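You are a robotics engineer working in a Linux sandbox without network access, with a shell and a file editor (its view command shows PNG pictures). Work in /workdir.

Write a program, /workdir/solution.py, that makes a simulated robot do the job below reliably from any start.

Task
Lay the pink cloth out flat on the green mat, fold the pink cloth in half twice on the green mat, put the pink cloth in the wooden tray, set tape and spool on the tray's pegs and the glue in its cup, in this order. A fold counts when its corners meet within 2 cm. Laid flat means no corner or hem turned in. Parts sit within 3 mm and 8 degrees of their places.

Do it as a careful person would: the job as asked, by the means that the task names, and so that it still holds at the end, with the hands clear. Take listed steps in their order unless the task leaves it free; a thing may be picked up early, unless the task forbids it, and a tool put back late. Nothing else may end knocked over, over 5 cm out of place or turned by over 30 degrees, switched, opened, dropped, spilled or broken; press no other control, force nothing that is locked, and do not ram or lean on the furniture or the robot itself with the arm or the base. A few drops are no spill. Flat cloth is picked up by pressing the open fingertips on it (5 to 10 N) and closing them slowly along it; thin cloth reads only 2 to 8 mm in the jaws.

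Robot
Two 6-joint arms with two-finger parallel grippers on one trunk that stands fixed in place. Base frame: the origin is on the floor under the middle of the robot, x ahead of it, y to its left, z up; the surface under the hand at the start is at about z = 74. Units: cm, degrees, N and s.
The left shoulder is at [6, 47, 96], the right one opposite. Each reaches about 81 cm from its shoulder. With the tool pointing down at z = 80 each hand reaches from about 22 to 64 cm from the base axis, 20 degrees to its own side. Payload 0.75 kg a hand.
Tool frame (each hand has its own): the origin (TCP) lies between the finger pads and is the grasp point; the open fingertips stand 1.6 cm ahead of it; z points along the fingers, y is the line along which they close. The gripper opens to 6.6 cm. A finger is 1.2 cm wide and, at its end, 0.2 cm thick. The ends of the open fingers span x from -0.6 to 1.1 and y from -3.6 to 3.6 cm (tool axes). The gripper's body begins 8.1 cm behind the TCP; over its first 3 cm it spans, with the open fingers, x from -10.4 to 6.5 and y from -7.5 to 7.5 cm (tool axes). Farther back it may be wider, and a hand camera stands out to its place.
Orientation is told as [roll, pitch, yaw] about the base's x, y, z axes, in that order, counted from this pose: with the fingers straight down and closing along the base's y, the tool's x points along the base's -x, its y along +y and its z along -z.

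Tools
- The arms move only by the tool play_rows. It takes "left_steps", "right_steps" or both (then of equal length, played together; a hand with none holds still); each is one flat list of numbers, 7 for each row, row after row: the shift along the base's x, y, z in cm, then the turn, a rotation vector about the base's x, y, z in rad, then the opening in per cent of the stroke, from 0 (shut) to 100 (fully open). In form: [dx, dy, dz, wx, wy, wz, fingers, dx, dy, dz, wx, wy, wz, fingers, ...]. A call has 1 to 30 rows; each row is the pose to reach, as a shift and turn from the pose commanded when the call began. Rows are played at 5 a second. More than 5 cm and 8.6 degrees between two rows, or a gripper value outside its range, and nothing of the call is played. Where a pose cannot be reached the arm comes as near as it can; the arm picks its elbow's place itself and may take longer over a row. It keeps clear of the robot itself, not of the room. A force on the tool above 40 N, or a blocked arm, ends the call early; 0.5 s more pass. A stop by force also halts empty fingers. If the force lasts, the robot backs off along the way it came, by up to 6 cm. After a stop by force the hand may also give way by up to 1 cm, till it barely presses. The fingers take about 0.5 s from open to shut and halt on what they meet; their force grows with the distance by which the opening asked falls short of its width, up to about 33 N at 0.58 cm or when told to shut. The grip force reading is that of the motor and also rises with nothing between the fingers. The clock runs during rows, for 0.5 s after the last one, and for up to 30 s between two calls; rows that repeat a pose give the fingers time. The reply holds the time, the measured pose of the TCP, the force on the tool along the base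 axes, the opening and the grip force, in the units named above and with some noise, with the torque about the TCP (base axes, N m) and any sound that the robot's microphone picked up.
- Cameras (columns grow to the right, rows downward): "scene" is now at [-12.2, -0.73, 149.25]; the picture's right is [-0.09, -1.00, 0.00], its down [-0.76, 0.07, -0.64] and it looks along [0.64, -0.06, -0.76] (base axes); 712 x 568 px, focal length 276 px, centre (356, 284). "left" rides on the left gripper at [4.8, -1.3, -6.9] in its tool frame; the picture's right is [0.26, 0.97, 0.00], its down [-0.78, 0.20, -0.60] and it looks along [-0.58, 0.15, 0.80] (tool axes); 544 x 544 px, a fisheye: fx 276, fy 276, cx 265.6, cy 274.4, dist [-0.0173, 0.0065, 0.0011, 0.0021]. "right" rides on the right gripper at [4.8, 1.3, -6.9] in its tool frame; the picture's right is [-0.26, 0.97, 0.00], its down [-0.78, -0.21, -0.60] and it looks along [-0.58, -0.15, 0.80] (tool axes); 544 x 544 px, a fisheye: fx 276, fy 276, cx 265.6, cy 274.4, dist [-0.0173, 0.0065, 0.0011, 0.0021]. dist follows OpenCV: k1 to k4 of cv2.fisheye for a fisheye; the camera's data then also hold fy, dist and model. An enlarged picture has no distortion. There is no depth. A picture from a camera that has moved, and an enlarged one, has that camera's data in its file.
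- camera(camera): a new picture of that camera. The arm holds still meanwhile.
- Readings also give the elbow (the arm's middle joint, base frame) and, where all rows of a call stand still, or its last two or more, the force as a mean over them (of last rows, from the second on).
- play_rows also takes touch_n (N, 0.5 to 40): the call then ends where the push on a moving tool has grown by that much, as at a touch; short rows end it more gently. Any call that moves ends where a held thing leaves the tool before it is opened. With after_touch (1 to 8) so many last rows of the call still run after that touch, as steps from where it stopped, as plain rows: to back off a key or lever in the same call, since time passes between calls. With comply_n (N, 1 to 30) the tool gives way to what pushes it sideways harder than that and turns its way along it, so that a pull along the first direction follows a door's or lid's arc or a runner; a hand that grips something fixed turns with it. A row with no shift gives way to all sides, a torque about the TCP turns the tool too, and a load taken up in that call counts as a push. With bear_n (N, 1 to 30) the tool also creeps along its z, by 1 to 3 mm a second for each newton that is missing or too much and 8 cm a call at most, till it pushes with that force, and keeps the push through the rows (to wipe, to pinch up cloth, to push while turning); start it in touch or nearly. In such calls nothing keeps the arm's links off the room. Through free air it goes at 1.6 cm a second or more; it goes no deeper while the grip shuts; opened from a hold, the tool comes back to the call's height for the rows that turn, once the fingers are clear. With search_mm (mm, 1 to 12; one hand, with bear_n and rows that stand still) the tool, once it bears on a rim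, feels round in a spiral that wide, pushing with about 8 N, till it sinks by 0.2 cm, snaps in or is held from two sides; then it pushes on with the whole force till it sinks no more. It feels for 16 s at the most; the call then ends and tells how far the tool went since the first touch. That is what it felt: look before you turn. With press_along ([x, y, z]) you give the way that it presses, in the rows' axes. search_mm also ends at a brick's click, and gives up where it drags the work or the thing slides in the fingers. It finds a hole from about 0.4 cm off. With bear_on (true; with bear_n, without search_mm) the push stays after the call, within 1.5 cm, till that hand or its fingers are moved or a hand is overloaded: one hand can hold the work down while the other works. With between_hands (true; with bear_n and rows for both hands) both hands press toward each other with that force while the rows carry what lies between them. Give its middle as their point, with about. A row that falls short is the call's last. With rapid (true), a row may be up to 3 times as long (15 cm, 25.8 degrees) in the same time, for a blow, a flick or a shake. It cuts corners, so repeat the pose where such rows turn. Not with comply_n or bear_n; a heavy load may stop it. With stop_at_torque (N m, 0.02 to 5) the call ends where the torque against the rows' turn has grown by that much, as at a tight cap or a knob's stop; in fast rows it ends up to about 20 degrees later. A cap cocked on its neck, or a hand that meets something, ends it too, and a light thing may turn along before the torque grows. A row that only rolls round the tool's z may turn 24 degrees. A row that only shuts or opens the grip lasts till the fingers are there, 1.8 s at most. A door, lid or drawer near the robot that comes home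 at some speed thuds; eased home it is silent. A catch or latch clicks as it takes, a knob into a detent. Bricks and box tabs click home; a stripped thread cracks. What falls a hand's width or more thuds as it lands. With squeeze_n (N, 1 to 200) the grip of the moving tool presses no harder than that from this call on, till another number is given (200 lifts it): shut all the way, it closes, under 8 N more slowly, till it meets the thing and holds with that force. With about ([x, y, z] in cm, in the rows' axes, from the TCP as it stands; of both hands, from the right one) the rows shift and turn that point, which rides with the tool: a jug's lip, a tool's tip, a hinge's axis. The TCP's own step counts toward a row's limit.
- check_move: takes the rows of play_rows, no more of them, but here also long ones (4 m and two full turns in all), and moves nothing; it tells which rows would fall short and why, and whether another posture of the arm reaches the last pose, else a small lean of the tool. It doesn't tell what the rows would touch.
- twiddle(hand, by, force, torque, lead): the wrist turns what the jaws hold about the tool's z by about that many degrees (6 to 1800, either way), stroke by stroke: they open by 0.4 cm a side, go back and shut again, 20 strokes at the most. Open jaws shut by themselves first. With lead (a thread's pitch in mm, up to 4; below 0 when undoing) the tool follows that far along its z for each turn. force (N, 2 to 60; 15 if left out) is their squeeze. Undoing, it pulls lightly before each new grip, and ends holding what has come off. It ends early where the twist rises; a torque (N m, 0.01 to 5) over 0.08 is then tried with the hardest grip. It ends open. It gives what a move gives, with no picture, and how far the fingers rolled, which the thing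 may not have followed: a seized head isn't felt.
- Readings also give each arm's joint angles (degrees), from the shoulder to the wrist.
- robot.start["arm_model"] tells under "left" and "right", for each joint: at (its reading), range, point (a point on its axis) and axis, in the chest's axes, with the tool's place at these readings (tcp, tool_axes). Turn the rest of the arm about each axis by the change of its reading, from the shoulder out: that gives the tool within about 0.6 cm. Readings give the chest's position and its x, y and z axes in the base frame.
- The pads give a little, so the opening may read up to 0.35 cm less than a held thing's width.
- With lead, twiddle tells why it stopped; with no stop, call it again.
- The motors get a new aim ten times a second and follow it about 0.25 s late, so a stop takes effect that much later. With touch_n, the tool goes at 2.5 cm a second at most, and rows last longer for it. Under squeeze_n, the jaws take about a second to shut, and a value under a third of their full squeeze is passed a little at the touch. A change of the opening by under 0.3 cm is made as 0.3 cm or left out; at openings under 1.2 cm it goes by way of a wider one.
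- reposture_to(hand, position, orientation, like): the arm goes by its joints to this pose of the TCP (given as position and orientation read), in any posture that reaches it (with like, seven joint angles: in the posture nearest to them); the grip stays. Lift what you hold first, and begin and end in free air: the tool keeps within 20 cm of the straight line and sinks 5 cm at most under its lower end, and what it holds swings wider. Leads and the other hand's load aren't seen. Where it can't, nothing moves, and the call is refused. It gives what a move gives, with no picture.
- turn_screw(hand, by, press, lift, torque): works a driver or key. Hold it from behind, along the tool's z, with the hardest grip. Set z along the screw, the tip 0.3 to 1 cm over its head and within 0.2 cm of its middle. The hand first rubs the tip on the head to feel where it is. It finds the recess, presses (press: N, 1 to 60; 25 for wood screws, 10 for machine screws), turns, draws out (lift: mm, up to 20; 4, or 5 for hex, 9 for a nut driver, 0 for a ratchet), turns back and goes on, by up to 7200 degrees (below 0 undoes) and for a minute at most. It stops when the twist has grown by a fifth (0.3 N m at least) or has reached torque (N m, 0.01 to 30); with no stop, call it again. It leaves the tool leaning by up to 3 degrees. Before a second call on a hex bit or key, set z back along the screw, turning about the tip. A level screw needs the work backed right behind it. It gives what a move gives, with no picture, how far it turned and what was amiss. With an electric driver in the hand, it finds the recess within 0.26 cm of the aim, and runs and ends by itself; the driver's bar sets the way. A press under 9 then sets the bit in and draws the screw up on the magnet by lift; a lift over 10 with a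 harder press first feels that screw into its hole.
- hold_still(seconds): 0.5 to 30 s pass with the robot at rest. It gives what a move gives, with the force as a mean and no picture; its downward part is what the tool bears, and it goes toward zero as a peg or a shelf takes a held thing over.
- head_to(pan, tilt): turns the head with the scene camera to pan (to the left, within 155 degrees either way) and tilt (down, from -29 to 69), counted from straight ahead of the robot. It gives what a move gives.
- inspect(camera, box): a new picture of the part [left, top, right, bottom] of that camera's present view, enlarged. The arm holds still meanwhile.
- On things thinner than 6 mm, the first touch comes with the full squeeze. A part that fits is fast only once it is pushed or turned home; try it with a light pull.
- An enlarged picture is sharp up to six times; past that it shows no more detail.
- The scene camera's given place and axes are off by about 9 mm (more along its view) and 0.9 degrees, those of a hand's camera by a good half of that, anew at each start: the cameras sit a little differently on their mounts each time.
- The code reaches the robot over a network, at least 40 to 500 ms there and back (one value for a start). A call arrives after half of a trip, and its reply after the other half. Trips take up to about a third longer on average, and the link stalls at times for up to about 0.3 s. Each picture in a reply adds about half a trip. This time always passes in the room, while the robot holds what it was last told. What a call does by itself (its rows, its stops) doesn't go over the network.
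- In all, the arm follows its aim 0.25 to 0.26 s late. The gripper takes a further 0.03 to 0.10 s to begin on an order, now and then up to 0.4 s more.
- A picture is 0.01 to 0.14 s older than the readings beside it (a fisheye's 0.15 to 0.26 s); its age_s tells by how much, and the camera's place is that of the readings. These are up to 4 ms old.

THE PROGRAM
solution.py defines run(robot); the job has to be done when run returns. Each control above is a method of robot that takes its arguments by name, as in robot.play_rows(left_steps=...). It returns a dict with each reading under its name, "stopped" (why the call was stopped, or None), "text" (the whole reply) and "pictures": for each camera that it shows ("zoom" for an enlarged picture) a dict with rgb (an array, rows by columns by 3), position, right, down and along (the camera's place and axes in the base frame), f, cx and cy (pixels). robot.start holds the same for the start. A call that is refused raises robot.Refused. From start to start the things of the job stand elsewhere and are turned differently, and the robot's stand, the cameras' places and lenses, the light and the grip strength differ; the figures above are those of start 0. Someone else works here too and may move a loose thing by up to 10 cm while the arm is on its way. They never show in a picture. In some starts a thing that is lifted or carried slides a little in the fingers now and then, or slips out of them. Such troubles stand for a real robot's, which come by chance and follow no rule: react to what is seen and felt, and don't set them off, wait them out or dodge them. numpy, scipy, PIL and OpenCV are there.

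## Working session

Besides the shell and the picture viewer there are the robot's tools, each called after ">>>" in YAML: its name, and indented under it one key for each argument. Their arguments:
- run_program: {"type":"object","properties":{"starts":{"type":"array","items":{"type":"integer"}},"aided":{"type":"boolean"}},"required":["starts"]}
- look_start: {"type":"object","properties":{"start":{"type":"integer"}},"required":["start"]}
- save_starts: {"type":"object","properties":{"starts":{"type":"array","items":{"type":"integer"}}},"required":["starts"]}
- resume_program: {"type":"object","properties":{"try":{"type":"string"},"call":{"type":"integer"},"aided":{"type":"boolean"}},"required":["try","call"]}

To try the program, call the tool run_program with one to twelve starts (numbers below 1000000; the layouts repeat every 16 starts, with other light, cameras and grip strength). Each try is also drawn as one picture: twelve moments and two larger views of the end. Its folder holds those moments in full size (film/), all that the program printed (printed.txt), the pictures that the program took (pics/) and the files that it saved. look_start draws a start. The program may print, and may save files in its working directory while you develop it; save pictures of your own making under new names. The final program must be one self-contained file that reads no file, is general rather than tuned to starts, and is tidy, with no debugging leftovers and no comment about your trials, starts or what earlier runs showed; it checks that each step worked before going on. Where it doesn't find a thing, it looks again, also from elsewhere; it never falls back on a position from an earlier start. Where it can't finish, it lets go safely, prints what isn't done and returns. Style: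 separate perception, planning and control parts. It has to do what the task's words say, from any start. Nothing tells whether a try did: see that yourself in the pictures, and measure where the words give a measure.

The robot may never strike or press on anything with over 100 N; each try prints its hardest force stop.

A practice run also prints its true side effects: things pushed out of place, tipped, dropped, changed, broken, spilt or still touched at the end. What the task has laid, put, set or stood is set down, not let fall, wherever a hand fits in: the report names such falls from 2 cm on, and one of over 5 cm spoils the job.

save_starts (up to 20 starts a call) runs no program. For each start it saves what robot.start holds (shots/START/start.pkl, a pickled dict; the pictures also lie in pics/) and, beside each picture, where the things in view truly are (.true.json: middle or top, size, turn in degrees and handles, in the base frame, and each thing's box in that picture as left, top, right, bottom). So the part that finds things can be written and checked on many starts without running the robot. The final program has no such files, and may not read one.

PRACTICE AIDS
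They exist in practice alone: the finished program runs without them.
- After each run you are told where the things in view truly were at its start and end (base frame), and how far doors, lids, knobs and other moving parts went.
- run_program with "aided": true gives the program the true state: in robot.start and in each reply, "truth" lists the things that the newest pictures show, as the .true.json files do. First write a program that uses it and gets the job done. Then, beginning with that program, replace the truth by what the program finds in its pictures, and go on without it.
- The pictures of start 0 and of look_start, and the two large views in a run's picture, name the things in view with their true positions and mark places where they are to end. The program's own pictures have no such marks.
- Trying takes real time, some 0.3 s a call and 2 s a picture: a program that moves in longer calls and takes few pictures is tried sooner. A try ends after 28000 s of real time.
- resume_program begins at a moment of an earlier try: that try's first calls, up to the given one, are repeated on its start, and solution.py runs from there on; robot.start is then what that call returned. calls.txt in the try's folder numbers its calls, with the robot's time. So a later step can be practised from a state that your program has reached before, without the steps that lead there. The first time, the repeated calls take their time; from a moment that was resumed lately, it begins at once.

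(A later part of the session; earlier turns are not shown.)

```bash
cd /workdir; cat src/10_base.py src/20_cloth_vision.py
```

```text
"""Spread, fold and stow a cloth, then set tape, spool and glue on the tray's fittings.

Parts: geometry, perception, arm model, planning, control, and the steps of the job.
Units are cm, degrees and N in the base frame; joint angles are in radians.
"""
import copy
import itertools
import math
from typing import NamedTuple

import cv2
import numpy as np
from scipy.optimize import least_squares
from scipy.spatial.transform import Rotation

SIDES = ("left", "right")
OTHER = {"left": "right", "right": "left"}
SIGN = {"left": 1.0, "right": -1.0}
UP = np.array([0.0, 0.0, 1.0])
DOWNWARD = [0, 0, -1]

TABLE_Z = 74.0
MAT_Z = 74.2
MAT_HALF = 23.0                  # the mat's lines are 2 cm apart and end 2 cm inside its edge
CLOTH = 35.0                     # the side of the square cloth
STROKE = 6.6
TIP_AHEAD = 1.6                  # from the TCP to the fingertips
TIP_CORNER_X = 0.93              # tool x of the fingertip corner that the hand camera sees
TIPS = np.array([0.35, 0.0, TIP_AHEAD])
TOOL_DOWN = np.diag([-1.0, 1.0, -1.0])


class Trouble(Exception):
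    """A step did not go as planned and has to be looked at again."""


class Spoilt(Exception):
    """The cloth has lost its shape or place and has to be spread out afresh."""


# ======================================================================== geometry

def norm(v):
    return float(np.linalg.norm(v))


def unit(v):
    return np.asarray(v, float) / max(norm(v), 1e-9)


def wrap(angle, period=360.0):
    return (angle + period / 2) % period - period / 2


def bearing(v):
    return math.degrees(math.atan2(v[1], v[0]))


def toward(angle):
    return np.array([math.cos(math.radians(angle)), math.sin(math.radians(angle))])


def cross2(a, b):
    return a[..., 0] * b[..., 1] - a[..., 1] * b[..., 0]


def at(xy, z):
    return np.array([xy[0], xy[1], z], float)


def turn(axes, angles):
    return Rotation.from_euler(axes, angles, degrees=True).as_matrix()


def turn_by(vector):
    return Rotation.from_rotvec(vector).as_matrix()


def turn_vector(matrix):
    return Rotation.from_matrix(matrix).as_rotvec()


class Frame(NamedTuple):
    """A place and heading on the table."""
    origin: np.ndarray
    yaw: float

    def to_base(self, local):
        return np.asarray(local, float) @ turn("z", self.yaw)[:2, :2].T + self.origin

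    def to_local(self, xy):
        return (np.asarray(xy, float)[..., :2] - self.origin) @ turn("z", self.yaw)[:2, :2]


class View:
    """A picture with its camera's lens and pose."""

    def __init__(self, picture):
        self.rgb = np.ascontiguousarray(picture["rgb"])
        self.p = np.array(picture["position"], float)
        axes = np.array([picture["right"], picture["down"], picture["along"]], float).T
        self.R = Rotation.from_matrix(axes).as_matrix()
        self.f = float(picture["f"])
        self.centre = np.array([picture["cx"], picture["cy"]], float) - 0.5
        fisheye = picture.get("model") == "fisheye"
        self.lens = [*np.asarray(picture["dist"], float)[::-1], 1.0] if fisheye else None

    def posed(self, p, R):
        view = copy.copy(self)
        view.p, view.R = p, R
        return view

    def rays(self, pixels):
        m = (np.asarray(pixels, float) - self.centre) / self.f
        radius = np.maximum(np.linalg.norm(m, axis=-1, keepdims=True), 1e-9)
        angle = np.arctan(radius)
        if self.lens is not None:
            for _ in range(8):
                angle = radius / np.polyval(self.lens, angle * angle)
        return np.concatenate([m / radius * np.sin(angle), np.cos(angle)], -1) @ self.R.T

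    def on_level(self, pixels, z):
        rays = self.rays(pixels)
        return (self.p + rays * ((z - self.p[2]) / np.minimum(rays[..., 2:], -1e-3)))[..., :2]

    def pixels(self, points):
        q = (np.asarray(points, float) - self.p) @ self.R
        if self.lens is None:
            return q[..., :2] / np.maximum(q[..., 2:], 1e-3) * self.f + self.centre
        radius = np.maximum(np.linalg.norm(q[..., :2], axis=-1, keepdims=True), 1e-9)
        angle = np.arctan2(radius, q[..., 2:])
        return q[..., :2] / radius * angle * np.polyval(self.lens, angle * angle) * self.f + self.centre

    def shows(self, points):
        """Which points lie within the picture, and within a fisheye's circle."""
        pixels = self.pixels(points)
        inside = np.all((pixels > 4) & (pixels < np.array(self.rgb.shape[1::-1]) - 5), -1)
        return inside & (self.lens is None or np.linalg.norm(pixels - self.centre, axis=-1) < 1.05 * self.f)

    def sample(self, image, points):
        uv = self.pixels(points).astype(np.float32)
        return cv2.remap(image, uv[..., 0], uv[..., 1], cv2.INTER_LINEAR)


class TopView:
    """A square of one level, redrawn from above: far is up and left is left."""

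    def __init__(self, view, centre, half, z, cell=0.1):
        self.corner, self.cell = np.asarray(centre[:2], float) + half, cell
        steps = np.arange(int(2 * half / cell)) * cell
        x, y = np.meshgrid(self.corner[0] - steps, self.corner[1] - steps, indexing="ij")
        self.points = np.stack([x, y, np.full_like(x, z)], -1)
        self.rgb = view.sample(view.rgb, self.points)

    def to_base(self, pixels):
        return self.corner - np.asarray(pixels, float)[..., ::-1] * self.cell

    def to_pixels(self, xy):
        return ((self.corner - np.asarray(xy, float)[..., :2]) / self.cell)[..., ::-1]


# ======================================================================== perception: mat and fingers

def colour_mask(rgb, hues, saturation, value, blur=1.0):
    """Pixels with a hue (0 to 180, may wrap round) in this range and enough colour and light."""
    h, s, v = cv2.split(cv2.cvtColor(cv2.GaussianBlur(rgb, (0, 0), blur), cv2.COLOR_RGB2HSV))
    within = (h.astype(int) - hues[0]) % 180 <= (hues[1] - hues[0]) % 180
    return (within & (s >= saturation) & (v >= value)).astype(np.uint8)


def disc(size):
    return cv2.getStructuringElement(cv2.MORPH_ELLIPSE, (size, size))


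def largest_contour(mask):
    contours, _ = cv2.findContours(mask, cv2.RETR_EXTERNAL, cv2.CHAIN_APPROX_NONE)
    return max(contours, key=cv2.contourArea) if contours else None


def mat_mask(rgb):
    return cv2.morphologyEx(colour_mask(rgb, (66, 95), 45, 35, 1.5), cv2.MORPH_CLOSE, disc(5))


def line_points(rgb):
    """Points on the mat's bright lines, with the lines' directions, in pixels."""
    light = np.log(cv2.GaussianBlur(rgb[..., :2].astype(np.float32).sum(2), (0, 0), 1.3) + 8)
    gx, gy = (cv2.Sobel(light, cv2.CV_32F, *order) / 8 for order in ((1, 0), (0, 1)))
    xx, xy, yy = (cv2.Sobel(light, cv2.CV_32F, *order) / 4 for order in ((2, 0), (1, 1), (0, 2)))
    spread = np.hypot((xx - yy) / 2, xy)
    across, along = (xx + yy) / 2 - spread, (xx + yy) / 2 + spread
    angle = 0.5 * np.arctan2(-2 * xy, yy - xx)
    offset = -(gx * np.cos(angle) + gy * np.sin(angle)) / np.minimum(across, -1e-6)
    crest = (across < -0.008) & (np.abs(along) < -0.25 * across) & (np.abs(offset) < 0.55)
    v, u = np.nonzero(crest & (cv2.erode(mat_mask(rgb), disc(11)) > 0))
    keep = slice(None, None, max(1, len(u) // 2000))
    v, u = v[keep], u[keep]
    normal = np.c_[np.cos(angle[v, u]), np.sin(angle[v, u])]
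    return np.c_[u, v] + normal * offset[v, u][:, None], normal[:, ::-1] * [1, -1]


def fit_grid(view, yaw, rough):
    """Camera pose from the mat's lines.

    Returns the camera's axes in the mat's frame, its place over the mat's middle modulo the
    2 cm pitch, and its height; None if too few lines fit. With rough, the given axes may be
    several degrees off.
    """
    pixels, tangents = line_points(view.rgb)
    to_mat = turn("z", -yaw)
    rays = view.rays(pixels) @ to_mat.T
    planes = np.cross(rays, view.rays(pixels + tangents) @ to_mat.T)
    steep = rays[:, 2] < -0.4
    rays, planes = rays[steep], planes[steep] / np.linalg.norm(planes[steep], axis=1, keepdims=True)
    if len(rays) < 150:
        return None

    def slant(w):
        turned = planes @ turn_by(w).T
        return turned[:, :2][np.arange(len(turned)), np.abs(turned[:, :2]).argmin(1)]

    w = np.zeros(3)
    for scale in (0.1, 0.03) if rough else ():
        w = least_squares(lambda w: np.r_[slant(w), 0.3 * w], w, loss="cauchy", f_scale=scale).x
    straight = np.abs(slant(w)) < 0.12
    axis = np.abs((planes @ turn_by(w).T)[straight, :2]).argmax(1)
    rays = rays[straight]
    if min(axis.sum(), (1 - axis).sum()) < 50:
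        return None
    weight = rays[:, 2] ** 2

    def slopes(w):
        turned = rays @ turn_by(w).T
        return turned[np.arange(len(rays)), axis] / -turned[:, 2]

    def misses(x):
        return wrap(x[5] * slopes(x[:3]) + x[3:5][axis] + 1.0, 2.0) * weight

    height = view.p[2] - MAT_Z
    heights = height + np.arange(-1.0, 1.0, 0.015) * (2.5 + 0.03 * height)
    waves = np.exp(1j * np.pi * heights[:, None] * slopes(w)) * weight
    sums = np.stack([waves[:, axis == k].sum(1) for k in (0, 1)], 1)
    best = np.abs(sums).sum(1).argmax()
    x = np.r_[w, 1.0 - np.angle(sums[best]) / np.pi, heights[best]]
    for scale in (0.2, 0.05):
        x = least_squares(misses, x, loss="cauchy", f_scale=scale).x
    if np.mean(np.abs(misses(x)) / weight < 0.15) < 0.8:
        return None
    return turn_by(x[:3]) @ to_mat @ view.R, x[3:5], x[5]


def find_mat(view):
    """The mat's frame, from its far and side edges: the robot may hide the near one."""
    top = TopView(view, (50.0, 0.0), 60.0, MAT_Z, 0.15)
    contour = largest_contour(cv2.morphologyEx(mat_mask(top.rgb), cv2.MORPH_OPEN, disc(15)))
    if contour is None or cv2.contourArea(contour) * top.cell ** 2 < 1.5 * MAT_HALF ** 2:
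        return None
    edge = top.to_base(contour[:, 0]).astype(np.float32)
    box = cv2.boxPoints(cv2.minAreaRect(edge))
    axes = Frame(np.zeros(2), wrap(bearing(box[1] - box[0]), 90.0))
    local = axes.to_local(edge)
    middle = [local[:, 0].max() - MAT_HALF, (local[:, 1].max() + local[:, 1].min()) / 2]
    return Frame(axes.to_base(middle), axes.yaw)


def locate_on_mat(view, mat):
    """The view with the camera pose that the mat's lines and edges give, or None."""
    fit = fit_grid(view, mat.yaw, rough=True)
    if fit is None:
        return None
    R, phase, height = fit
    guess = mat.to_local(view.p)
    guess = guess + wrap(phase - guess, 2.0)
    pixels = np.mgrid[4:view.rgb.shape[1]:4, 4:view.rgb.shape[0]:4].reshape(2, -1).T
    green = mat_mask(view.rgb)[pixels[:, 1], pixels[:, 0]] > 0
    lit = green | (view.rgb[pixels[:, 1], pixels[:, 0]].max(1) > 45)
    ground = view.posed(at(guess, height), R).on_level(pixels[lit], 0.0)
    shifts = np.array(list(itertools.product((-4.0, -2.0, 0.0, 2.0, 4.0), repeat=2)))
    wrong = [np.sum((np.abs(ground + s).max(1) < MAT_HALF) != green[lit]) + 3 * s @ s for s in shifts]
    place = mat.to_base(guess + shifts[np.argmin(wrong)])
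    return view.posed(at(place, MAT_Z + height), turn("z", mat.yaw) @ R)


def find_fingertips(view):
    """Pixels of the two open fingertips' corners; the view is posed in the tool frame."""
    light = np.log(cv2.GaussianBlur(view.rgb[..., 1], (0, 0), 0.8).astype(np.float32) + 12)
    light = np.clip((light - 2.4) * 80, 0, 255).astype(np.uint8)
    tips = []
    for sign in (-1, 1):
        corner = np.array([TIP_CORNER_X, sign * STROKE / 2, TIP_AHEAD])
        start = view.pixels(corner).round().astype(int) - 55
        window = light[start[1]:start[1] + 110, start[0]:start[0] + 110]
        _, dark = cv2.threshold(window, 0, 1, cv2.THRESH_BINARY_INV + cv2.THRESH_OTSU)
        edge = largest_contour(dark)[:, 0] + start
        outward = unit(view.pixels(corner + [0.1, -0.05 * sign, 0.05]) - view.pixels(corner))
        reach = edge @ outward
        tips.append(edge[reach > reach.max() - 1.0].mean(0) + 1.5 * outward)
    return np.array(tips)


# ======================================================================== perception: cloth

CLOTH_Z = MAT_Z + 0.3


class Corner(NamedTuple):
    xy: np.ndarray
    inward: np.ndarray
    angle: float


def cloth_mask(rgb):
    return cv2.morphologyEx(colour_mask(rgb, (156, 3), 45, 70), cv2.MORPH_OPEN, disc(3))


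def wrinkle_map(top):
    """From 0 where the cloth's shade is even to 1 at wrinkles and at the edges of layers; NaN off the cloth."""
    inside = cv2.erode(cloth_mask(top.rgb), disc(7)).astype(np.float32)
    shade = np.log(top.rgb[..., 1:].mean(2, dtype=np.float32) + 10.0)
    shade = cv2.GaussianBlur(shade * inside, (0, 0), 2.0) / np.maximum(cv2.GaussianBlur(inside, (0, 0), 2.0), 1e-3)
    return np.where(inside > 0, np.clip((np.hypot(*np.gradient(shade, top.cell)) - 0.05) / 0.12, 0.0, 1.0), np.nan)


class Outline:
    """The cloth's silhouette on the table, as evenly spaced points, counter-clockwise."""
    PITCH = 0.2

    def __init__(self, points, top):
        self.top, self.wrinkles = top, None
        if cv2.contourArea(points.astype(np.float32), oriented=True) < 0:
            points = points[::-1]
        loop = np.vstack([points, points[:1]])
        run = np.r_[0.0, np.cumsum(np.linalg.norm(np.diff(loop, axis=0), axis=1))]
        steps = np.arange(0.0, run[-1], self.PITCH)
        self.points = np.c_[np.interp(steps, run, loop[:, 0]), np.interp(steps, run, loop[:, 1])]
        self.area = cv2.contourArea(self.points.astype(np.float32))
        self.middle = cv2.minAreaRect(self.points.astype(np.float32))[0] * np.ones(2)

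    def depth(self, xy):
        """How far inside the outline a point lies; below zero outside."""
        return cv2.pointPolygonTest(self.points.astype(np.float32), (float(xy[0]), float(xy[1])), True)

    def roughness(self, points, margin):
        """The share of wrinkled cloth between these points and within a margin round them."""
        if self.wrinkles is None:
            self.wrinkles = wrinkle_map(self.top)
        ring = np.array([margin * toward(angle) for angle in range(0, 360, 45)])
        hull = cv2.convexHull(self.top.to_pixels(np.vstack([point + ring for point in points])).astype(np.int32))
        values = self.wrinkles[cv2.fillConvexPoly(np.zeros(self.wrinkles.shape, np.uint8), hull, 1) > 0]
        return float(np.nanmean(values)) if np.isfinite(values).any() else 1.0

    def legs(self, length):
        k = int(length / self.PITCH)
        return np.roll(self.points, -k, 0) - self.points, np.roll(self.points, k, 0) - self.points

    def angles(self, length):
        ahead, behind = self.legs(length)
        return np.degrees(np.arctan2(cross2(ahead, behind), (ahead * behind).sum(1))) % 360.0

    def corner_at(self, index):
        ahead = self.legs(3.5)[0][index]
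        angle = self.angles(3.5)[index]
        return Corner(self.points[index], toward(bearing(ahead) + angle / 2), angle)

    def corners(self, widest=135.0):
        angles = (self.angles(1.2) + self.angles(2.6)) / 2
        least = np.min([np.roll(angles, k) for k in range(-10, 11)], 0)
        return [self.corner_at(i) for i in np.nonzero((angles == least) & (angles < widest))[0]]

    def farthest(self, score):
        """The corner at the point with the highest score."""
        return self.corner_at(int(np.argmax(score(self.points))))

    def holds(self, other, margin):
        """Whether another outline lies within this one, but for a margin."""
        return min(self.depth(point) for point in other.points[::5]) > -margin


def find_cloth(view, centre, half, z=CLOTH_Z):
    top = TopView(view, centre, half, z)
    contour = largest_contour(cloth_mask(top.rgb))
    if contour is None or cv2.contourArea(contour) * top.cell ** 2 < 40.0:
        return None
    return Outline(top.to_base(cv2.approxPolyDP(contour, 1.0, True)[:, 0]), top)


class Hem(NamedTuple):
    """Two corners that look like the ends of one hem; the cloth lies to the left of the way between them."""
    first: Corner
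    second: Corner
    doubt: float


def find_hems(outline):
    hems = []
    for first, second in itertools.permutations(outline.corners(), 2):
        chord = second.xy - first.xy
        outside = cross2(outline.points - first.xy, unit(chord)).max()
        slants = (wrap(bearing(first.inward) - bearing(chord) - 45.0),
                  wrap(bearing(second.inward) - bearing(chord) - 135.0))
        inside = -outline.depth(first.xy + chord / 2)
        if CLOTH - 11.0 < norm(chord) < CLOTH + 2.5 and max(outside, inside) < 4.5 and max(np.abs(slants)) < 45.0:
            doubt = (abs(norm(chord) - CLOTH) + outside + max(inside, 0.0) + sum(np.abs(slants)) / 15.0
                     + (abs(first.angle - 90.0) + abs(second.angle - 90.0)) / 15.0)
            hems.append(Hem(first, second, doubt))
    return sorted(hems, key=lambda hem: hem.doubt)


def hem_line(hem):
    """A point on a hem near its start, and the hem's direction; the corners themselves may be curled."""
    n = len(hem)
    if n < 40:
        return None
    return np.median(hem[12:min(45, n // 2)], 0), unit(hem[-n // 4:-n // 10].mean(0) - hem[n // 10:n // 4].mean(0))


def crossing(first, second, default):
    if first is None or second is None or abs(cross2(first[1], second[1])) < 0.5:
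        return default
    return first[0] + first[1] * cross2(second[0] - first[0], second[1]) / cross2(first[1], second[1])


class Sheet:
    """An outline taken as a rectangle: its corners are far left, near left, near right and far right."""
    DIAGONALS = np.array([[1, 1], [-1, 1], [-1, -1], [1, -1]])

    def __init__(self, outline, frame):
        self.outline = outline
        local = frame.to_local(outline.points)
        ends = np.array([np.argmax(local @ way) for way in self.DIAGONALS])
        hems = np.split(np.roll(outline.points, -ends[0], 0), (ends[1:] - ends[0]) % len(local))
        self.corners = np.array([crossing(hem_line(hems[k - 1][::-1]), hem_line(hems[k]), outline.points[ends[k]])
                                 for k in range(4)])
        chords = np.roll(self.corners, -1, 0) - self.corners
        self.middles = self.corners + chords / 2                  # left, near, right, far
        self.inwards = np.array([toward(bearing(chord) + 90.0) for chord in chords])
        self.sides = np.linalg.norm(chords, axis=1)
        self.diagonals = np.linalg.norm(self.corners[:2] - self.corners[2:], axis=1)
        self.chamfers = np.array([-outline.depth(corner) for corner in self.corners])
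        self.dents = np.array([((hem[15:-15] - middle) @ inward).max(initial=0.0)
                               for hem, middle, inward in zip(hems, self.middles, self.inwards)])
        self.extent = np.abs(local).max()
        self.cover = outline.area / CLOTH ** 2

    def edge_middle(self, k):
        """The point of the outline half way between two corners."""
        offsets = self.outline.points - self.middles[k]
        score = np.abs(cross2(self.inwards[k], offsets)) + 0.1 * np.abs(offsets @ self.inwards[k])
        return self.middles[k] + self.inwards[k] * (offsets[score.argmin()] @ self.inwards[k])

    def flaw_as_open(self):
        """The worst departure from an open, flat cloth; up to 1 is good."""
        return max((1.0 - self.cover) / 0.05, (CLOTH - self.sides.min()) / 1.3, self.dents.max() / 1.3,
                   (CLOTH * math.sqrt(2) - self.diagonals.min()) / 1.8, self.chamfers.max() / 1.4)

    def flaw_as_folded(self, folds):
        """The worst departure from a cloth folded this often; a layer that misses its mate makes a side longer."""
        long = (self.sides > self.sides.mean()) & (folds == 1)
        excess = self.sides - np.where(long, CLOTH, CLOTH / 2)
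        return max(excess.max() / 1.0, -excess.min() / 1.8, abs(self.diagonals[0] - self.diagonals[1]) / 2.5,
                   self.dents.max() / 1.5, self.chamfers.max() / 1.8, abs(self.cover * 2 ** folds - 1.0) / 0.09)
```

```bash
cd /workdir; cat src/30_part_vision.py src/40_arm.py
```

```text
# ======================================================================== perception: tray and parts

TRAY_Z = 74.5                    # its floor, and the plate with the pegs and the cup
TRAY_RIM_Z = 76.6
TRAY_HALF = 12.5                 # the tray's frame lies in the middle of its box
TRAY_NEAR = -21.5
UPRIGHT = (0.4, 0.4, 0.01, 0.001, 0.001)     # how a standing part may differ from its guess


class Part(NamedTuple):
    """A round part. Rings are (radius, height over the foot); those on top are seen whole."""
    name: str
    radius: float
    height: float
    colour: tuple
    painted: tuple               # rings that show the colour
    bare: tuple                  # rings that do not
    rims: tuple                  # rings that show as edges
    flank: tuple                 # radius and heights of the side whose outline shows
    grip: float                  # height of the fingertips over the foot
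    squeeze: float
    seat: tuple                  # its place in the tray's frame
    lip: float                   # height of its peg or cup


PARTS = (
    Part("tape", 2.7, 1.6, ((48, 74), 70, 28), ((1.8, 1.6), (2.3, 1.6)), ((1.0, 1.6), (3.3, 1.6)),
         ((1.33, 1.6), (2.7, 1.6), (2.7, 0.0)), (2.7, 0.3, 1.3), 0.35, 20.0, (-17.3, 8.2), 1.85),
    Part("spool", 1.9, 4.0, ((3, 14), 115, 25), ((1.75, 0.6), (1.75, 1.3), (1.75, 2.0)), ((1.3, 4.0), (2.7, 0.0)),
         ((0.52, 4.0), (1.9, 4.0), (1.9, 0.0), (1.75, 0.25)), (1.75, 0.5, 2.8), 0.6, 40.0, (-17.32, 0.0), 3.0),
    Part("glue", 1.7, 9.4, ((104, 122), 110, 35), ((1.7, 2.7), (1.7, 3.4), (1.7, 4.1)), ((1.7, 1.2), (1.7, 5.5)),
         ((1.7, 0.05), (1.7, 2.2), (1.7, 4.6), (0.95, 6.5), (0.22, 9.4)), (1.7, 0.4, 5.6), 3.0, 18.0, (-17.3, -8.0), 1.9),
)


def nearest_edges(view, image, points, ways, reach):
    """Across each model edge, the picture's strongest edge within reach: its pixel, normal and clarity."""
    pixels = view.pixels(points)
    ways = view.pixels(points + 0.01 * ways) - pixels
    normals = ways[:, ::-1] * [1, -1] / np.maximum(np.linalg.norm(ways, axis=1, keepdims=True), 1e-9)
    steps = np.arange(-reach - 1.0, reach + 1.1, 0.25)
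    lines = (pixels[:, None] + steps[:, None] * normals[:, None]).astype(np.float32)
    profiles = cv2.remap(image, lines[..., 0], lines[..., 1], cv2.INTER_CUBIC, borderMode=cv2.BORDER_REPLICATE)
    contrast = np.linalg.norm(profiles[:, 8:] - profiles[:, :-8], axis=2)
    best = (np.sqrt(contrast) * np.exp(-0.3 * (steps[4:-4] / reach) ** 2)).argmax(1)
    clarity = np.clip(contrast.max(1) / (profiles.mean((1, 2)) + 30.0) / 0.15 - 0.3, 0.0, 1.0)
    return pixels + steps[4:-4][best, None] * normals, normals, clarity * view.shows(points)


def fit_edges(view, edges, start, spread, reaches):
    """Moves a model until its edges lie on the picture's.

    edges(x) gives points on the model's edges and the edges' directions. spread is how far each
    parameter is expected to be from start. Returns the parameters and the share of points that fit.
    """
    image = cv2.GaussianBlur(view.rgb.astype(np.float32), (0, 0), 0.8)
    x = np.array(start, float)
    for reach in reaches:
        targets, normals, weights = nearest_edges(view, image, *edges(x), reach)

        def misfit(x):
            miss = ((view.pixels(edges(x)[0]) - targets) * normals).sum(1) * 3.0 / reach
            return np.r_[weights * np.sign(miss) * np.sqrt(np.log1p(miss ** 2)), (x - start) / spread]

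        x = least_squares(misfit, x, x_scale=spread, max_nfev=12).x
    points, ways = edges(x)
    targets, _, weights = nearest_edges(view, image, points, ways, 9)
    fitting = (np.linalg.norm(view.pixels(points) - targets, axis=1) < 2.2) & (weights > 0.2)
    return x, fitting.sum() / max(view.shows(points).sum(), 0.4 * len(points))


def segment(a, b, count):
    return np.linspace(a, b, count), np.tile(unit(np.subtract(b, a)), (count, 1))


def joined(pieces):
    return tuple(np.concatenate(column, -2) for column in zip(*pieces))


def fit_tray(view, tray):
    """The tray's frame from the edges of its plate, or None."""
    ends = [np.array([TRAY_NEAR, side * TRAY_HALF, TRAY_Z]) for side in (1, -1)]
    points, ways = joined([segment(*ends, 50)] + [segment(end, end + [8.0, 0.0, 0.0], 25) for end in ends])

    def edges(x):
        return points @ turn("z", x[2]).T + at(x, 0.0), ways @ turn("z", x[2]).T

    x, share = fit_edges(view, edges, np.r_[tray.origin, tray.yaw], np.array([1.0, 1.0, 2.0]), (14, 7, 3))
    return Frame(x[:2], x[2]) if share > 0.55 else None


def find_tray(view, centre):
    top = TopView(view, centre, 40.0, TRAY_Z, 0.15)
    contour = largest_contour(cv2.morphologyEx(colour_mask(top.rgb, (13, 28), 50, 70), cv2.MORPH_OPEN, disc(5)))
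    if contour is None or cv2.contourArea(contour) * top.cell ** 2 < 200.0:
        return None
    edge = top.to_base(contour[:, 0]).astype(np.float32)
    box = cv2.boxPoints(cv2.minAreaRect(edge))
    axes = Frame(np.zeros(2), wrap(bearing(box[1] - box[0]), 90.0))
    local = axes.to_local(edge)
    left = local[:, 1].max()
    near = np.percentile(local[local[:, 0] < local[:, 0].min() + 4.0, 0], 30)
    rough = Frame(axes.to_base([near - TRAY_NEAR, left - TRAY_HALF]), axes.yaw)
    return fit_tray(view, fit_tray(view, rough) or rough)


def rings_seen(part, rings, eye, count):
    """Points and directions on what an eye sees of these rings; eye is taken from the part's foot."""
    facing = np.arctan2(eye[..., 1], eye[..., 0])[..., None]
    distance = np.maximum(np.hypot(eye[..., 0], eye[..., 1]), 1e-6)[..., None]
    pieces = []
    for radius, z in rings:
        half = 3.05 if z == part.height else 0.9 * np.arccos(np.minimum(radius / distance, 0.95))
        angles = facing + half * np.linspace(-1.0, 1.0, count)
        out = np.stack([np.cos(angles), np.sin(angles), np.zeros_like(angles)], -1)
        pieces.append((radius * out + z * UP, np.cross(UP, out)))
    return joined(pieces)


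def colour_score(view, part, feet):
    """How well the part's colour shows where it would if the part stood at each of these feet, up to 1."""
    mask = colour_mask(view.rgb, *part.colour)

    def share(rings):
        return view.sample(mask, feet[:, None] + rings_seen(part, rings, view.p - feet, 7)[0]).mean(1)

    return share(part.painted) - 1.5 * share(part.bare)


def fit_part(view, part, foot, axes, spread):
    """The foot and the axis of a part from its edges, and the share of them that fit.

    The part may shift along the three axes and lean about the first two, by about spread (cm, rad).
    """
    aslant = norm((view.p - foot)[:2]) > part.radius + 1.2
    rims = [rim for rim in part.rims if aslant or rim[1] > part.height / 2]

    def pose(x):
        lean = turn_by(axes[:, :2] @ x[3:])
        return foot + axes @ x[:3] + part.grip * (UP - lean @ UP), lean

    def edges(x):
        place, lean = pose(x)
        eye = (view.p - place) @ lean
        radius, low, high = part.flank
        graze = math.degrees(math.acos(min(radius / norm(eye[:2]), 0.95)))
        sides = [radius * toward(bearing(eye) + way * graze) for way in (1, -1) if aslant]
        points, ways = joined([rings_seen(part, rims, eye, 24)] + [segment(at(s, low), at(s, high), 8) for s in sides])
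        return place + points @ lean.T, ways @ lean.T

    x, share = fit_edges(view, edges, np.zeros(5), np.array(spread), (12, 7, 4))
    place, lean = pose(x)
    return place, lean @ UP, share


def refit_part(view, part, expected):
    """The foot of an upright part that stands within a centimetre or so of this one, or None."""
    shifts = [np.zeros(3)] + [at(0.8 * toward(angle), 0.0) for angle in range(0, 360, 60)]
    fits = [fit_part(view, part, expected + shift, np.eye(3), UPRIGHT) for shift in shifts]
    foot, _, share = max(fits, key=lambda fit: fit[2])
    return foot if share > 0.35 and norm(foot - expected) < 1.8 else None


def find_part(view, part, centre, half, z=TABLE_Z):
    """The foot of a part that stands upright at this level within a square, or None."""
    steps = np.arange(-half, half, max(half / 80.0, 0.1))
    feet = np.array([[centre[0] + x, centre[1] + y, z] for x in steps for y in steps])
    scores = colour_score(view, part, feet)
    if scores.max() < 0.5:
        return None
    best = (scores > scores.max() - 0.12) & (np.linalg.norm(feet - feet[scores.argmax()], axis=1) < 1.5)
    foot, _, share = fit_part(view, part, feet[best].mean(0), np.eye(3), UPRIGHT)
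    return foot if share > 0.35 else None

# ======================================================================== arm model

class Place(NamedTuple):
    """Where a hand is to be: its fingertips, its front's heading, and the fingers' tilt to the front and left."""
    p: np.ndarray
    heading: float
    tilt: float = 0.0
    roll: float = 0.0

    def moved(self, shift):
        return self._replace(p=self.p + shift)

    def at_height(self, z):
        return self._replace(p=at(self.p, z))


class Arm:
    """Kinematics of one arm, and the errors of its readings as learnt from views of the mat."""

    # Joint zeros (6), give under gravity (3), base shift (3), camera shift (3) and turn (3).
    USUAL = np.r_[np.radians([0, 1.0, -1.2, 0, 0, 0, -0.6, 1.9, 0.0]), np.zeros(9)]
    SPREAD = np.r_[np.radians([1.5, 1, 1, 4, 3, 4, 0.3, 0.4, 0.3]), 1.5, 1.5, 0.3, 0.7, 0.7, 0.9,
                   np.radians([0.4, 0.4, 0.4])]
    FRICTION = np.radians([0.22, 0.68, 0.52, 0.3, 0.42, 0.28])
    WRIST_REACH = 58.3
    MOST_SPIN = 145.0

    def __init__(self, side, start):
        model = start["arm_model"][side]
        points = np.array(model["point"], float)
        self.shoulder = np.array(start["chest position"], float) + points[1]
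        self.upper, self.fore = norm(points[3] - points[1]), norm(points[5] - points[3])
        self.hand = norm(np.array(model["tcp"]) - points[5])
        self.side = side
        p, R = self.read_pose(start)
        camera = View(start["pictures"][side])
        self.mount_p, self.mount_R = R.T @ (camera.p - p), R.T @ camera.R
        self.errors = self.USUAL.copy()
        self.sightings, self.tip_rays = [], []

    def read_pose(self, reply):
        return (np.array(reply[self.side + "_position"], float),
                turn("xyz", reply[self.side + "_orientation"]) @ TOOL_DOWN)

    def forward(self, q):
        q = np.asarray(q, float)
        waist, upper, fore = q[..., 0], q[..., 1], q[..., 1] + q[..., 2]
        R = (Rotation.from_euler("ZY", np.stack([waist, fore], -1))
             * Rotation.from_euler("ZYZ", q[..., 3:])).as_matrix()
        out = self.upper * np.sin(upper) + self.fore * np.sin(fore)
        rise = self.upper * np.cos(upper) + self.fore * np.cos(fore)
        wrist = self.shoulder + np.stack([out * np.cos(waist), out * np.sin(waist), rise], -1)
        return wrist + self.hand * R[..., 2], R

    def inverse(self, p, R):
        wrist = p - self.hand * R[:, 2] - self.shoulder
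        a, b = self.upper, self.fore
        d = min(norm(wrist), a + b - 0.3)
        waist = math.atan2(wrist[1], wrist[0])
        upper = math.atan2(norm(wrist[:2]), wrist[2]) - math.acos((a * a + d * d - b * b) / (2 * a * d))
        elbow = math.pi - math.acos((a * a + b * b - d * d) / (2 * a * b))
        forearm = Rotation.from_euler("ZY", [waist, upper + elbow])
        return np.r_[waist, upper, elbow, (forearm.inv() * Rotation.from_matrix(R)).as_euler("ZYZ")]

    def deviation(self, q, errors):
        """True minus read joint angles."""
        fore = q[..., 1] + q[..., 2]
        hand = 8.0 * np.sin(fore + q[..., 4])
        elbow = self.fore * np.sin(fore) + hand
        shoulder = self.upper * np.sin(q[..., 1]) + elbow
        zero = np.zeros_like(hand)
        give = np.stack([zero, errors[6] * shoulder, errors[7] * elbow, zero, errors[8] * hand, zero], -1)
        return errors[:6] + give / 50.0

    def true_pose(self, q, errors=None):
        errors = self.errors if errors is None else errors
        p, R = self.forward(q + self.deviation(q, errors))
        return p + errors[9:12], R

    def camera_pose(self, q, errors):
        p, R = self.true_pose(q, errors)
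        return p + R @ (self.mount_p + errors[12:15]), R @ turn_by(errors[15:]) @ self.mount_R

    def joints_for(self, place):
        """The joint readings at which the hand truly is at this place."""
        R = self.rotation(place)
        q = self.inverse(place.p - R @ TIPS - self.errors[9:12], R)
        return q - self.deviation(q, self.errors)

    def joints_at(self, view):
        R = view.R @ self.mount_R.T
        return self.inverse(view.p - R @ self.mount_p, R)

    def corrected(self, view):
        return view.posed(*self.camera_pose(self.joints_at(view), self.errors))

    def learn_fingertips(self, view):
        in_tool = view.posed(self.mount_p, self.mount_R)
        self.tip_rays.append(in_tool.rays(find_fingertips(in_tool)))

    def learn(self, view, located):
        """Take in one picture whose true camera pose is known, and fit the errors anew."""
        self.sightings.append((self.joints_at(view), located.p, located.R))
        q, places, axes = (np.array(column) for column in zip(*self.sightings))
        tips = np.array([[TIP_CORNER_X, sign * STROKE / 2, TIP_AHEAD] for sign in (-1, 1)])
        rays = np.median(self.tip_rays, 0) if self.tip_rays else np.zeros((2, 3))

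        def misfit(x):
            errors = self.USUAL + x * self.SPREAD
            p, R = self.camera_pose(q, errors)
            tip_miss = np.cross(rays @ turn_by(errors[15:]).T, tips - self.mount_p - errors[12:15])
            return np.r_[(p - places).ravel() / 0.06, turn_vector(R @ axes.transpose(0, 2, 1)).ravel() / 0.002,
                         tip_miss.ravel() / 0.03, x]

        start = (self.errors - self.USUAL) / self.SPREAD
        self.errors = self.USUAL + least_squares(misfit, start, loss="soft_l1", f_scale=3.0).x * self.SPREAD

    def azimuth(self, p):
        return bearing(np.asarray(p[:2]) - self.shoulder[:2])

    def spin(self, p, heading):
        return wrap(heading - self.azimuth(p))

    def track(self, start, end, turning, count):
        """Joint readings along a straight way on which the hand turns by this much against the arm."""
        places = []
        for u in np.linspace(0.0, 1.0, count):
            p = start.p + u * (end.p - start.p)
            heading = self.azimuth(p) + self.spin(start.p, start.heading) + u * turning
            places.append(Place(p, heading, *(start[2:] + u * np.subtract(end[2:], start[2:]))))
        return np.unwrap([self.joints_for(place) for place in places], axis=0)

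    def way_round(self, start, end):
        """The turn from one heading to another that keeps the last joint within its range."""
        short = wrap(self.spin(end.p, end.heading) - self.spin(start.p, start.heading))
        last = self.track(start, end, short, 5)[-1, 5]
        return short if abs(last) <= math.pi else short + math.copysign(360.0, last)

    def allowed(self, place):
        """The place with the nearest heading that the wrist's last joint can take."""
        spin = np.clip(self.spin(place.p, place.heading), -self.MOST_SPIN, self.MOST_SPIN)
        return place._replace(heading=self.azimuth(place.p) + spin)

    def overreach(self, p, fingers):
        """How far the wrist would be beyond its reach with the fingers pointing this way."""
        wrist = p - (self.hand + TIP_AHEAD) * fingers - self.errors[9:12]
        return np.linalg.norm(wrist - self.shoulder, axis=-1) - self.WRIST_REACH

    def rotation(self, place):
        """The tool's axes at a place, leaning outward by as much as the reach demands."""
        R = turn("ZYX", [place.heading, -place.tilt, place.roll]) @ TOOL_DOWN
        if self.overreach(place.p, R[:, 2]) <= 0:
            return R
        axis = at(toward(self.azimuth(place.p) - 90.0), 0.0)
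        leans = turn_by(np.radians(np.arange(0.0, 85.0, 0.5))[:, None] * axis) @ R
        beyond = np.maximum(self.overreach(place.p, leans[:, :, 2]), 0.0)
        return leans[beyond.argmin()]

    def can_take(self, place):
        """Whether the hand can be at a place with hardly any leaning, and with its wrist's joints well within range."""
        twist, bend, spin = np.degrees(self.joints_for(place)[3:])
        fingers = turn("ZYX", [place.heading, -place.tilt, place.roll]) @ -UP
        return self.overreach(place.p, fingers) < 1.5 and abs(twist) < 115.0 and 12.0 < bend < 120.0 and abs(spin) < 168.0

    def level_tilt(self, p, heading):
        """The least tilt that reaches p with both fingertips equally high, or None."""
        for tilt in sorted(range(-34, 45, 2), key=abs):
            if self.overreach(p, turn("ZY", [heading, -tilt]) @ -UP) <= -0.2:
                return float(tilt)
        return None
```

```bash
cd /workdir; cat src/50_plan.py src/55_part_plan.py
```

```text
# ======================================================================== planning: cloth

PINCH_WIDTH = 6.2
ARCH_WIDTH = 3.4                 # the fingers close to this to raise an arch
BLADE_WIDTH = 4.2                # their opening while one of them slips under it
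ARCH_BERTH = 5.5                 # from a corner to the arch
PINCH_BERTH = 8.0                # a pinch that is nearer to a corner may leave it curled
BITE = 2.4                       # from the edge to the fingertips that hold it
TAIL = 2.0                       # from the corner, along the edge, to fingertips that hold it by its faces
LOOSE_TAIL = 3.0                 # the same at the corner of a flap, which may be curled
ASKEW_TAIL = 7.0                 # the same where a diagonal is to be missed, so that the other corners hang apart
LEAN = 45.0


class Nook(NamedTuple):
    """A corner of the cloth and one of its two edges: the way along that edge, and the way inward from it."""
    xy: np.ndarray
    along: np.ndarray
    inward: np.ndarray

    def point(self, along, depth):
        return self.xy + along * self.along + depth * self.inward


def nook_at(outline, corner, way, distance):
    """The edge that leaves a corner counter-clockwise (1) or clockwise (-1), as it runs at about this distance."""
    edge = np.roll(outline.points, -np.linalg.norm(outline.points - corner.xy, axis=1).argmin(), 0)[::way]
    lengths = np.linalg.norm(edge - corner.xy, axis=1)
    near, far = (edge[np.argmax(lengths > distance + k * PINCH_WIDTH / 2)] for k in (-1, 1))
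    along = unit(far - near)
    return Nook(near + along * ((corner.xy - near) @ along), along, toward(bearing(along) + way * 90.0))


def near_nook(sheet, side):
    """The near corner of a rectangle on this hand's side, with its side edge."""
    near, far, edge = (1, 0, 0) if side == "left" else (2, 3, 2)
    return Nook(sheet.corners[near], unit(sheet.corners[far] - sheet.corners[near]), sheet.inwards[edge])


def standing_on(xy, heading, tilt):
    """The place at which the fingertips' lowest edge touches the mat at this point."""
    edge = turn("ZY", [heading, -tilt]) @ TOOL_DOWN @ [0.55 * np.clip(tilt / 6.0, -1.0, 1.0), 0.0, 0.0]
    return Place(at(xy, MAT_Z) - edge, heading, tilt)


def plan_touch(arm, xy, heading):
    """The most upright place with both fingertips on the mat about this point, or None if it is out of reach."""
    tilt = arm.level_tilt(at(xy, MAT_Z + 3.0), heading)
    if tilt is None or abs(arm.spin(xy, heading)) > Arm.MOST_SPIN:
        return None
    return standing_on(xy, heading, tilt)


class Blade(NamedTuple):
    """A hand that is rolled over to one side, so that its lower finger can slide under the cloth."""
    arm: Arm
    heading: float
    roll: float

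    def place(self, xy, height, width):
        """The hand's place with its lower fingertip this high over a point of the mat."""
        place = Place(at(xy, MAT_Z + height), self.heading, 0.0, self.roll)
        R = self.arm.rotation(place)
        return place.moved(R[:, 1] * np.sign(R[2, 1]) * width / 2 + 0.6 * abs(R[2, 0]) * UP)


def blade_toward(arm, way, roll):
    """The blade whose fingers point along this bearing."""
    return Blade(arm, way - math.copysign(90.0, roll), roll)


class Grip(NamedTuple):
    """How a hand takes the cloth: it presses its open fingertips on it at stand, and closes them.

    With no blade that is a pinch. With one it only raises an arch in the edge; the blade then slips
    under the arch and along to the corner, and holds that by its faces, which leaves no crease.
    """
    side: str
    stand: Place
    cost: float = 0.0
    nook: Nook = None
    blade: Blade = None
    tail: float = TAIL

    def costing(self, more):
        return self._replace(cost=self.cost + more)


def cheapest(grips):
    return min(filter(None, grips), key=lambda grip: grip.cost, default=None)


def plan_pinch(room, outline, nook, distance, inset=BITE, swings=(0, 180, 20, -20, 160, -160)):
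    """The pinch that closes along a nook's edge, this far from its corner, or None."""
    def fingertips(shift):
        return [nook.point(distance + k * PINCH_WIDTH / 2, shift) for k in (-1, 1)]

    def depth(shift):
        return min(inset, *map(outline.depth, fingertips(shift)))

    arm, shift = room.arm, max(np.arange(1.0, 6.0, 0.1), key=lambda s: depth(s) - 0.1 * s)
    cost = 6.0 * outline.roughness([nook.xy, *fingertips(shift)], 1.0) + 3.0 * max(1.5 - depth(shift), 0.0)
    stands = [plan_touch(arm, nook.point(distance, shift), bearing(nook.inward) + swing) for swing in swings]
    return cheapest(Grip(arm.side, stand, cost + (abs(stand.tilt) + abs(arm.spin(stand.p, stand.heading)) / 4.0
                                                  + 8.0 * rank) / 40.0, nook)
                    for rank, stand in enumerate(stands) if stand and room.hand_clearance(stand, PINCH_WIDTH) > 0.3)


def plan_bite(room, outline, nook, berth=ARCH_BERTH, tail=TAIL, inset=BITE, either_way=False):
    """The grip on a nook's edge by its faces, or None. The hand leans to its own side, unless either way will do."""
    arch = plan_pinch(room, outline, nook, berth, inset, (0, 180, 15, -15, 165, -165))
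    if arch is None or outline.depth(nook.point(berth, -3.0)) > -1.5:
        return None
    own = -SIGN[arch.side]
    rolls = [own * LEAN, own * (LEAN - 9.0)] + [-own * LEAN, -own * (LEAN - 9.0), own * (LEAN - 15.0)] * either_way
    for swing, roll in itertools.product((0.0, 15.0, -15.0, 30.0, -30.0), rolls):
        blade = blade_toward(room.arm, bearing(nook.inward) + swing, roll)
        places = (blade.place(nook.point(berth, -3.0), 1.2, BLADE_WIDTH), blade.place(nook.point(berth, -1.5), 0.1, BLADE_WIDTH),
                  blade.place(nook.point(tail, BITE), 0.65, 1.0))
        if all(room.arm.can_take(place) and room.hand_clearance(place, BLADE_WIDTH) > 0.3 for place in places):
            return arch._replace(blade=blade, tail=tail).costing(abs(swing) / 30.0 + (LEAN - abs(roll)) / 20.0)
    return None


def corner_grips(room, outline, corner, tail, cost):
    """The best grip by the faces and the best pinch on each edge of a loose corner; a pinch may catch other layers."""
    def bite(way, berth):
        grip = plan_bite(room, outline, nook_at(outline, corner, way, berth), berth, tail, either_way=True)
        return grip and grip.costing(0.2 * (berth - ARCH_BERTH))

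    def pinch(way, berth):
        grip = plan_pinch(room, outline, nook_at(outline, corner, way, berth), berth)
        return grip and grip.costing(4.0 + 0.5 * (PINCH_BERTH - berth))

    grips = [cheapest(bite(way, berth) for berth in {max(ARCH_BERTH, tail), ASKEW_TAIL}) for way in (1, -1)]
    grips += [cheapest(pinch(way, berth) for berth in (PINCH_BERTH, PINCH_BERTH - 2.0)) for way in (1, -1)]
    return [grip.costing(cost + max(corner.angle - 95.0, 0.0) / 20.0) for grip in grips if grip]


def heap_grips(room, outline, preferred):
    """Grips on a heap; smooth flaps that stand out cost least, as do those in the preferred direction."""
    def cost(corner):
        offset = corner.xy - outline.middle
        return max(corner.angle - 70.0, 0.0) / 40.0 - 0.1 * norm(offset) - 0.2 * offset @ preferred

    corners = sorted(outline.corners(150.0), key=cost)[:5] or [outline.farthest(lambda p: -p[:, 0])]
    return [grip for corner in corners for grip in corner_grips(room, outline, corner, LOOSE_TAIL, cost(corner))]


def far_tip(outline, held):
    return outline.farthest(lambda p: np.linalg.norm(p - held, axis=1))


def tip_grips(room, outline, held, tail):
    """Grips on the corners of a trail that lie farthest from where it was held."""
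    tip = far_tip(outline, held)
    corners = [tip] + [corner for corner in outline.corners() if norm(corner.xy - tip.xy) > 3.0]
    shortfalls = [norm(tip.xy - held) - norm(corner.xy - held) for corner in corners]
    return [grip for corner, short in zip(corners, shortfalls) if short < 4.0
            for grip in corner_grips(room, outline, corner, tail, 0.6 * short)]


def trailing_grips(room, outline, held, other):
    """Grips on the corners of a cloth laid down from two points; best is a neighbour of the corner still held."""
    along = unit(other - held)
    deepest = np.abs(cross2(along, outline.points - held)).max()
    grips = []
    for corner in outline.corners(155.0):
        offset = corner.xy - held
        depth, beyond = abs(cross2(along, offset)), max(norm(offset) - CLOTH, 0.0)
        if norm(offset) > 17.0 and depth > 0.6 * deepest:
            cost = 0.2 * (offset @ along) + 0.6 * (deepest - depth) + 1.2 * beyond
            grips += corner_grips(room, outline, corner, ASKEW_TAIL if beyond > 2.0 else LOOSE_TAIL, cost)
    return grips


def open_ends(outline):
    """The hems that are likely to be whole ends, each with the bearing that it faces.

    The far end is where the hands let go last; unless the cloth is nearly open, its edge is a crease.
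    """
    ends = [(wrap(bearing(hem.second.xy - hem.first.xy) - 90.0), hem) for hem in find_hems(outline) if hem.doubt < 11.0]
    return [(facing, hem) for facing, hem in ends if abs(facing) > 60.0 or outline.area > 0.85 * CLOTH ** 2]


def end_grips(rooms, outline):
    """The best pair of grips on the side hems at one end of the cloth, or None; the near end is preferred."""
    options = []
    for facing, hem in open_ends(outline):
        corners = [(hem.first, -1), (hem.second, 1)][::1 if abs(facing) > 60.0 else -1]
        awkward = np.interp(abs(facing), (20.0, 90.0, 160.0), (2.5, 5.0, 0.0))
        bites = [plan_bite(rooms[side], outline, nook_at(outline, *corner, ARCH_BERTH)) for side, corner in zip(SIDES, corners)]
        pinches = [plan_pinch(rooms[side], outline, nook_at(outline, *corner, PINCH_BERTH), PINCH_BERTH)
                   for side, corner in zip(SIDES, corners)]
        options += [(hem.doubt + awkward + extra + sum(grip.cost for grip in grips), grips)
                    for extra, grips in ((0.0, bites), (6.0, pinches))
                    if all(grips) and norm(grips[0].stand.p - grips[1].stand.p) > 20.5]
    return min(options, key=lambda option: option[0])[1] if options else None


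def room_on_mat(mat, handy, half_size):
    """The middle, nearest to a handy point, for a thing that is to lie well within the mat."""
    room = MAT_HALF - 2.5 - np.asarray(half_size)
    return mat.to_base(np.clip(mat.to_local(handy), -room, room))


def sideways_place(side, p, heading, phase):
    """A hand that leans to its own side, and is turned about its fingers by phase, its top going forward."""
    R = turn("ZYX", [heading, 0.0, -SIGN[side] * LEAN]) @ TOOL_DOWN @ turn("z", -SIGN[side] * phase)
    heading, pitch, roll = Rotation.from_matrix(R @ TOOL_DOWN).as_euler("ZYX", degrees=True)
    return Place(p, heading, -pitch, roll)


# ======================================================================== planning: parts

class Room:
    """What stands about the mat, for telling how clear of it one arm's hand and its load stay."""
    DECK = (19.3, 83.6)          # the robot's own deck ends at this x, and is this high

    def __init__(self, arm, tray, standing, other_hand):
        self.arm, self.tray = arm, tray
        self.posts = [(foot, part.radius, foot[2] + part.height) for part, foot in standing.items()]
        self.posts += [(tray.to_base(part.seat), radius, TRAY_Z + part.lip) for part, radius in zip(PARTS, (1.2, 0.5, 2.3))]
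        self.posts += [(arm.shoulder, 9.0, arm.shoulder[2]), (other_hand, 8.0, math.inf)]

    def clearance(self, points):
        z = points[:, 2]
        gaps = [np.maximum(np.linalg.norm(points[:, :2] - xy[:2], axis=1) - radius, z - top) for xy, radius, top in self.posts]
        gaps.append(np.maximum(np.abs(self.tray.to_local(points)).max(1) - TRAY_HALF, z - TRAY_RIM_Z))
        gaps.append(np.maximum(points[:, 0] - self.DECK[0], z - self.DECK[1]))
        return float(np.min(gaps))

    def hand_clearance(self, place, opening):
        fingers = [(x * (0.65 + 0.28 * h), side * (opening / 2 + thick * min(0.25 + 0.38 * h, 2.6)), -h)
                   for h in (0.0, 1.2, 2.5, 4.0, 6.0, 8.0) for x in (-1, 0, 1) for side in (-1, 1) for thick in (0, 1)]
        body = [(x, y * half, -9.7) for x, half in ((-10.7, 3.0), (-7.0, 4.0), (-3.0, 7.5), (0.0, 7.5), (3.0, 7.5))
                for y in (-1.0, -0.5, 0.0, 0.5, 1.0)]
        camera = [(x, y, -7.5) for x in (4.0, 6.2) for y in (-3.0, 0.0, 3.0)]
        return self.clearance(place.p + np.array(fingers + body + camera) @ self.arm.rotation(place).T)

    def grasp(self, part, foot):
        """The grasp from above that stays clearest, is little tilted and needs little turning afterwards."""
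        def merit(place):
            clearance = min(self.hand_clearance(place.moved(rise * UP), grasp_opening(part)) for rise in (0.0, 2.0, 4.0))
            return min(clearance, 1.3) - abs(place.tilt) / 60.0 - abs(place.heading - self.tray.yaw) / 200.0

        places = [Place(foot + part.grip * UP, heading, tilt) for heading in range(-105, 106, 15) for tilt in (0, -10, -20)]
        return max(places, key=merit)

    def route(self, part, start, end):
        """Places that take a held part round whatever stands between, staying low for as long as they can."""
        def clearance(path):
            ring = np.array([at(part.radius * toward(a), z - part.grip) for a in range(0, 360, 30) for z in (0.0, part.height)])
            places = [Place(*(np.add(m, u * np.subtract(n, m)) for m, n in zip(a, b)))
                      for a, b in zip([start] + path, path) for u in np.linspace(0.1, 1.0, 10)]
            return min(min(self.clearance(place.p + ring), self.hand_clearance(place, 2 * part.radius)) for place in places)

        way, options = unit((end.p - start.p)[:2]), []
        for level, aside, back in itertools.product((0.0, 1.5, 7.0), (0.0, 4.0, -4.0, 8.0, -8.0), (5.5, 11.0)):
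            via = end._replace(p=at(end.p[:2] - back * way + aside * way[::-1] * [-1, 1], end.p[2] + level))
            for rise in (start.p[2] + 1.3, via.p[2]):
                path = [start.at_height(rise), via._replace(heading=(start.heading + end.heading) / 2), end.moved(level * UP), end]
                options.append((clearance(path[:3]), path))
                if options[-1][0] > 0.3:
                    return path
        return max(options, key=lambda option: option[0])[1]


def grasp_opening(part):
    return min(2 * part.radius + 1.7, STROKE)
```

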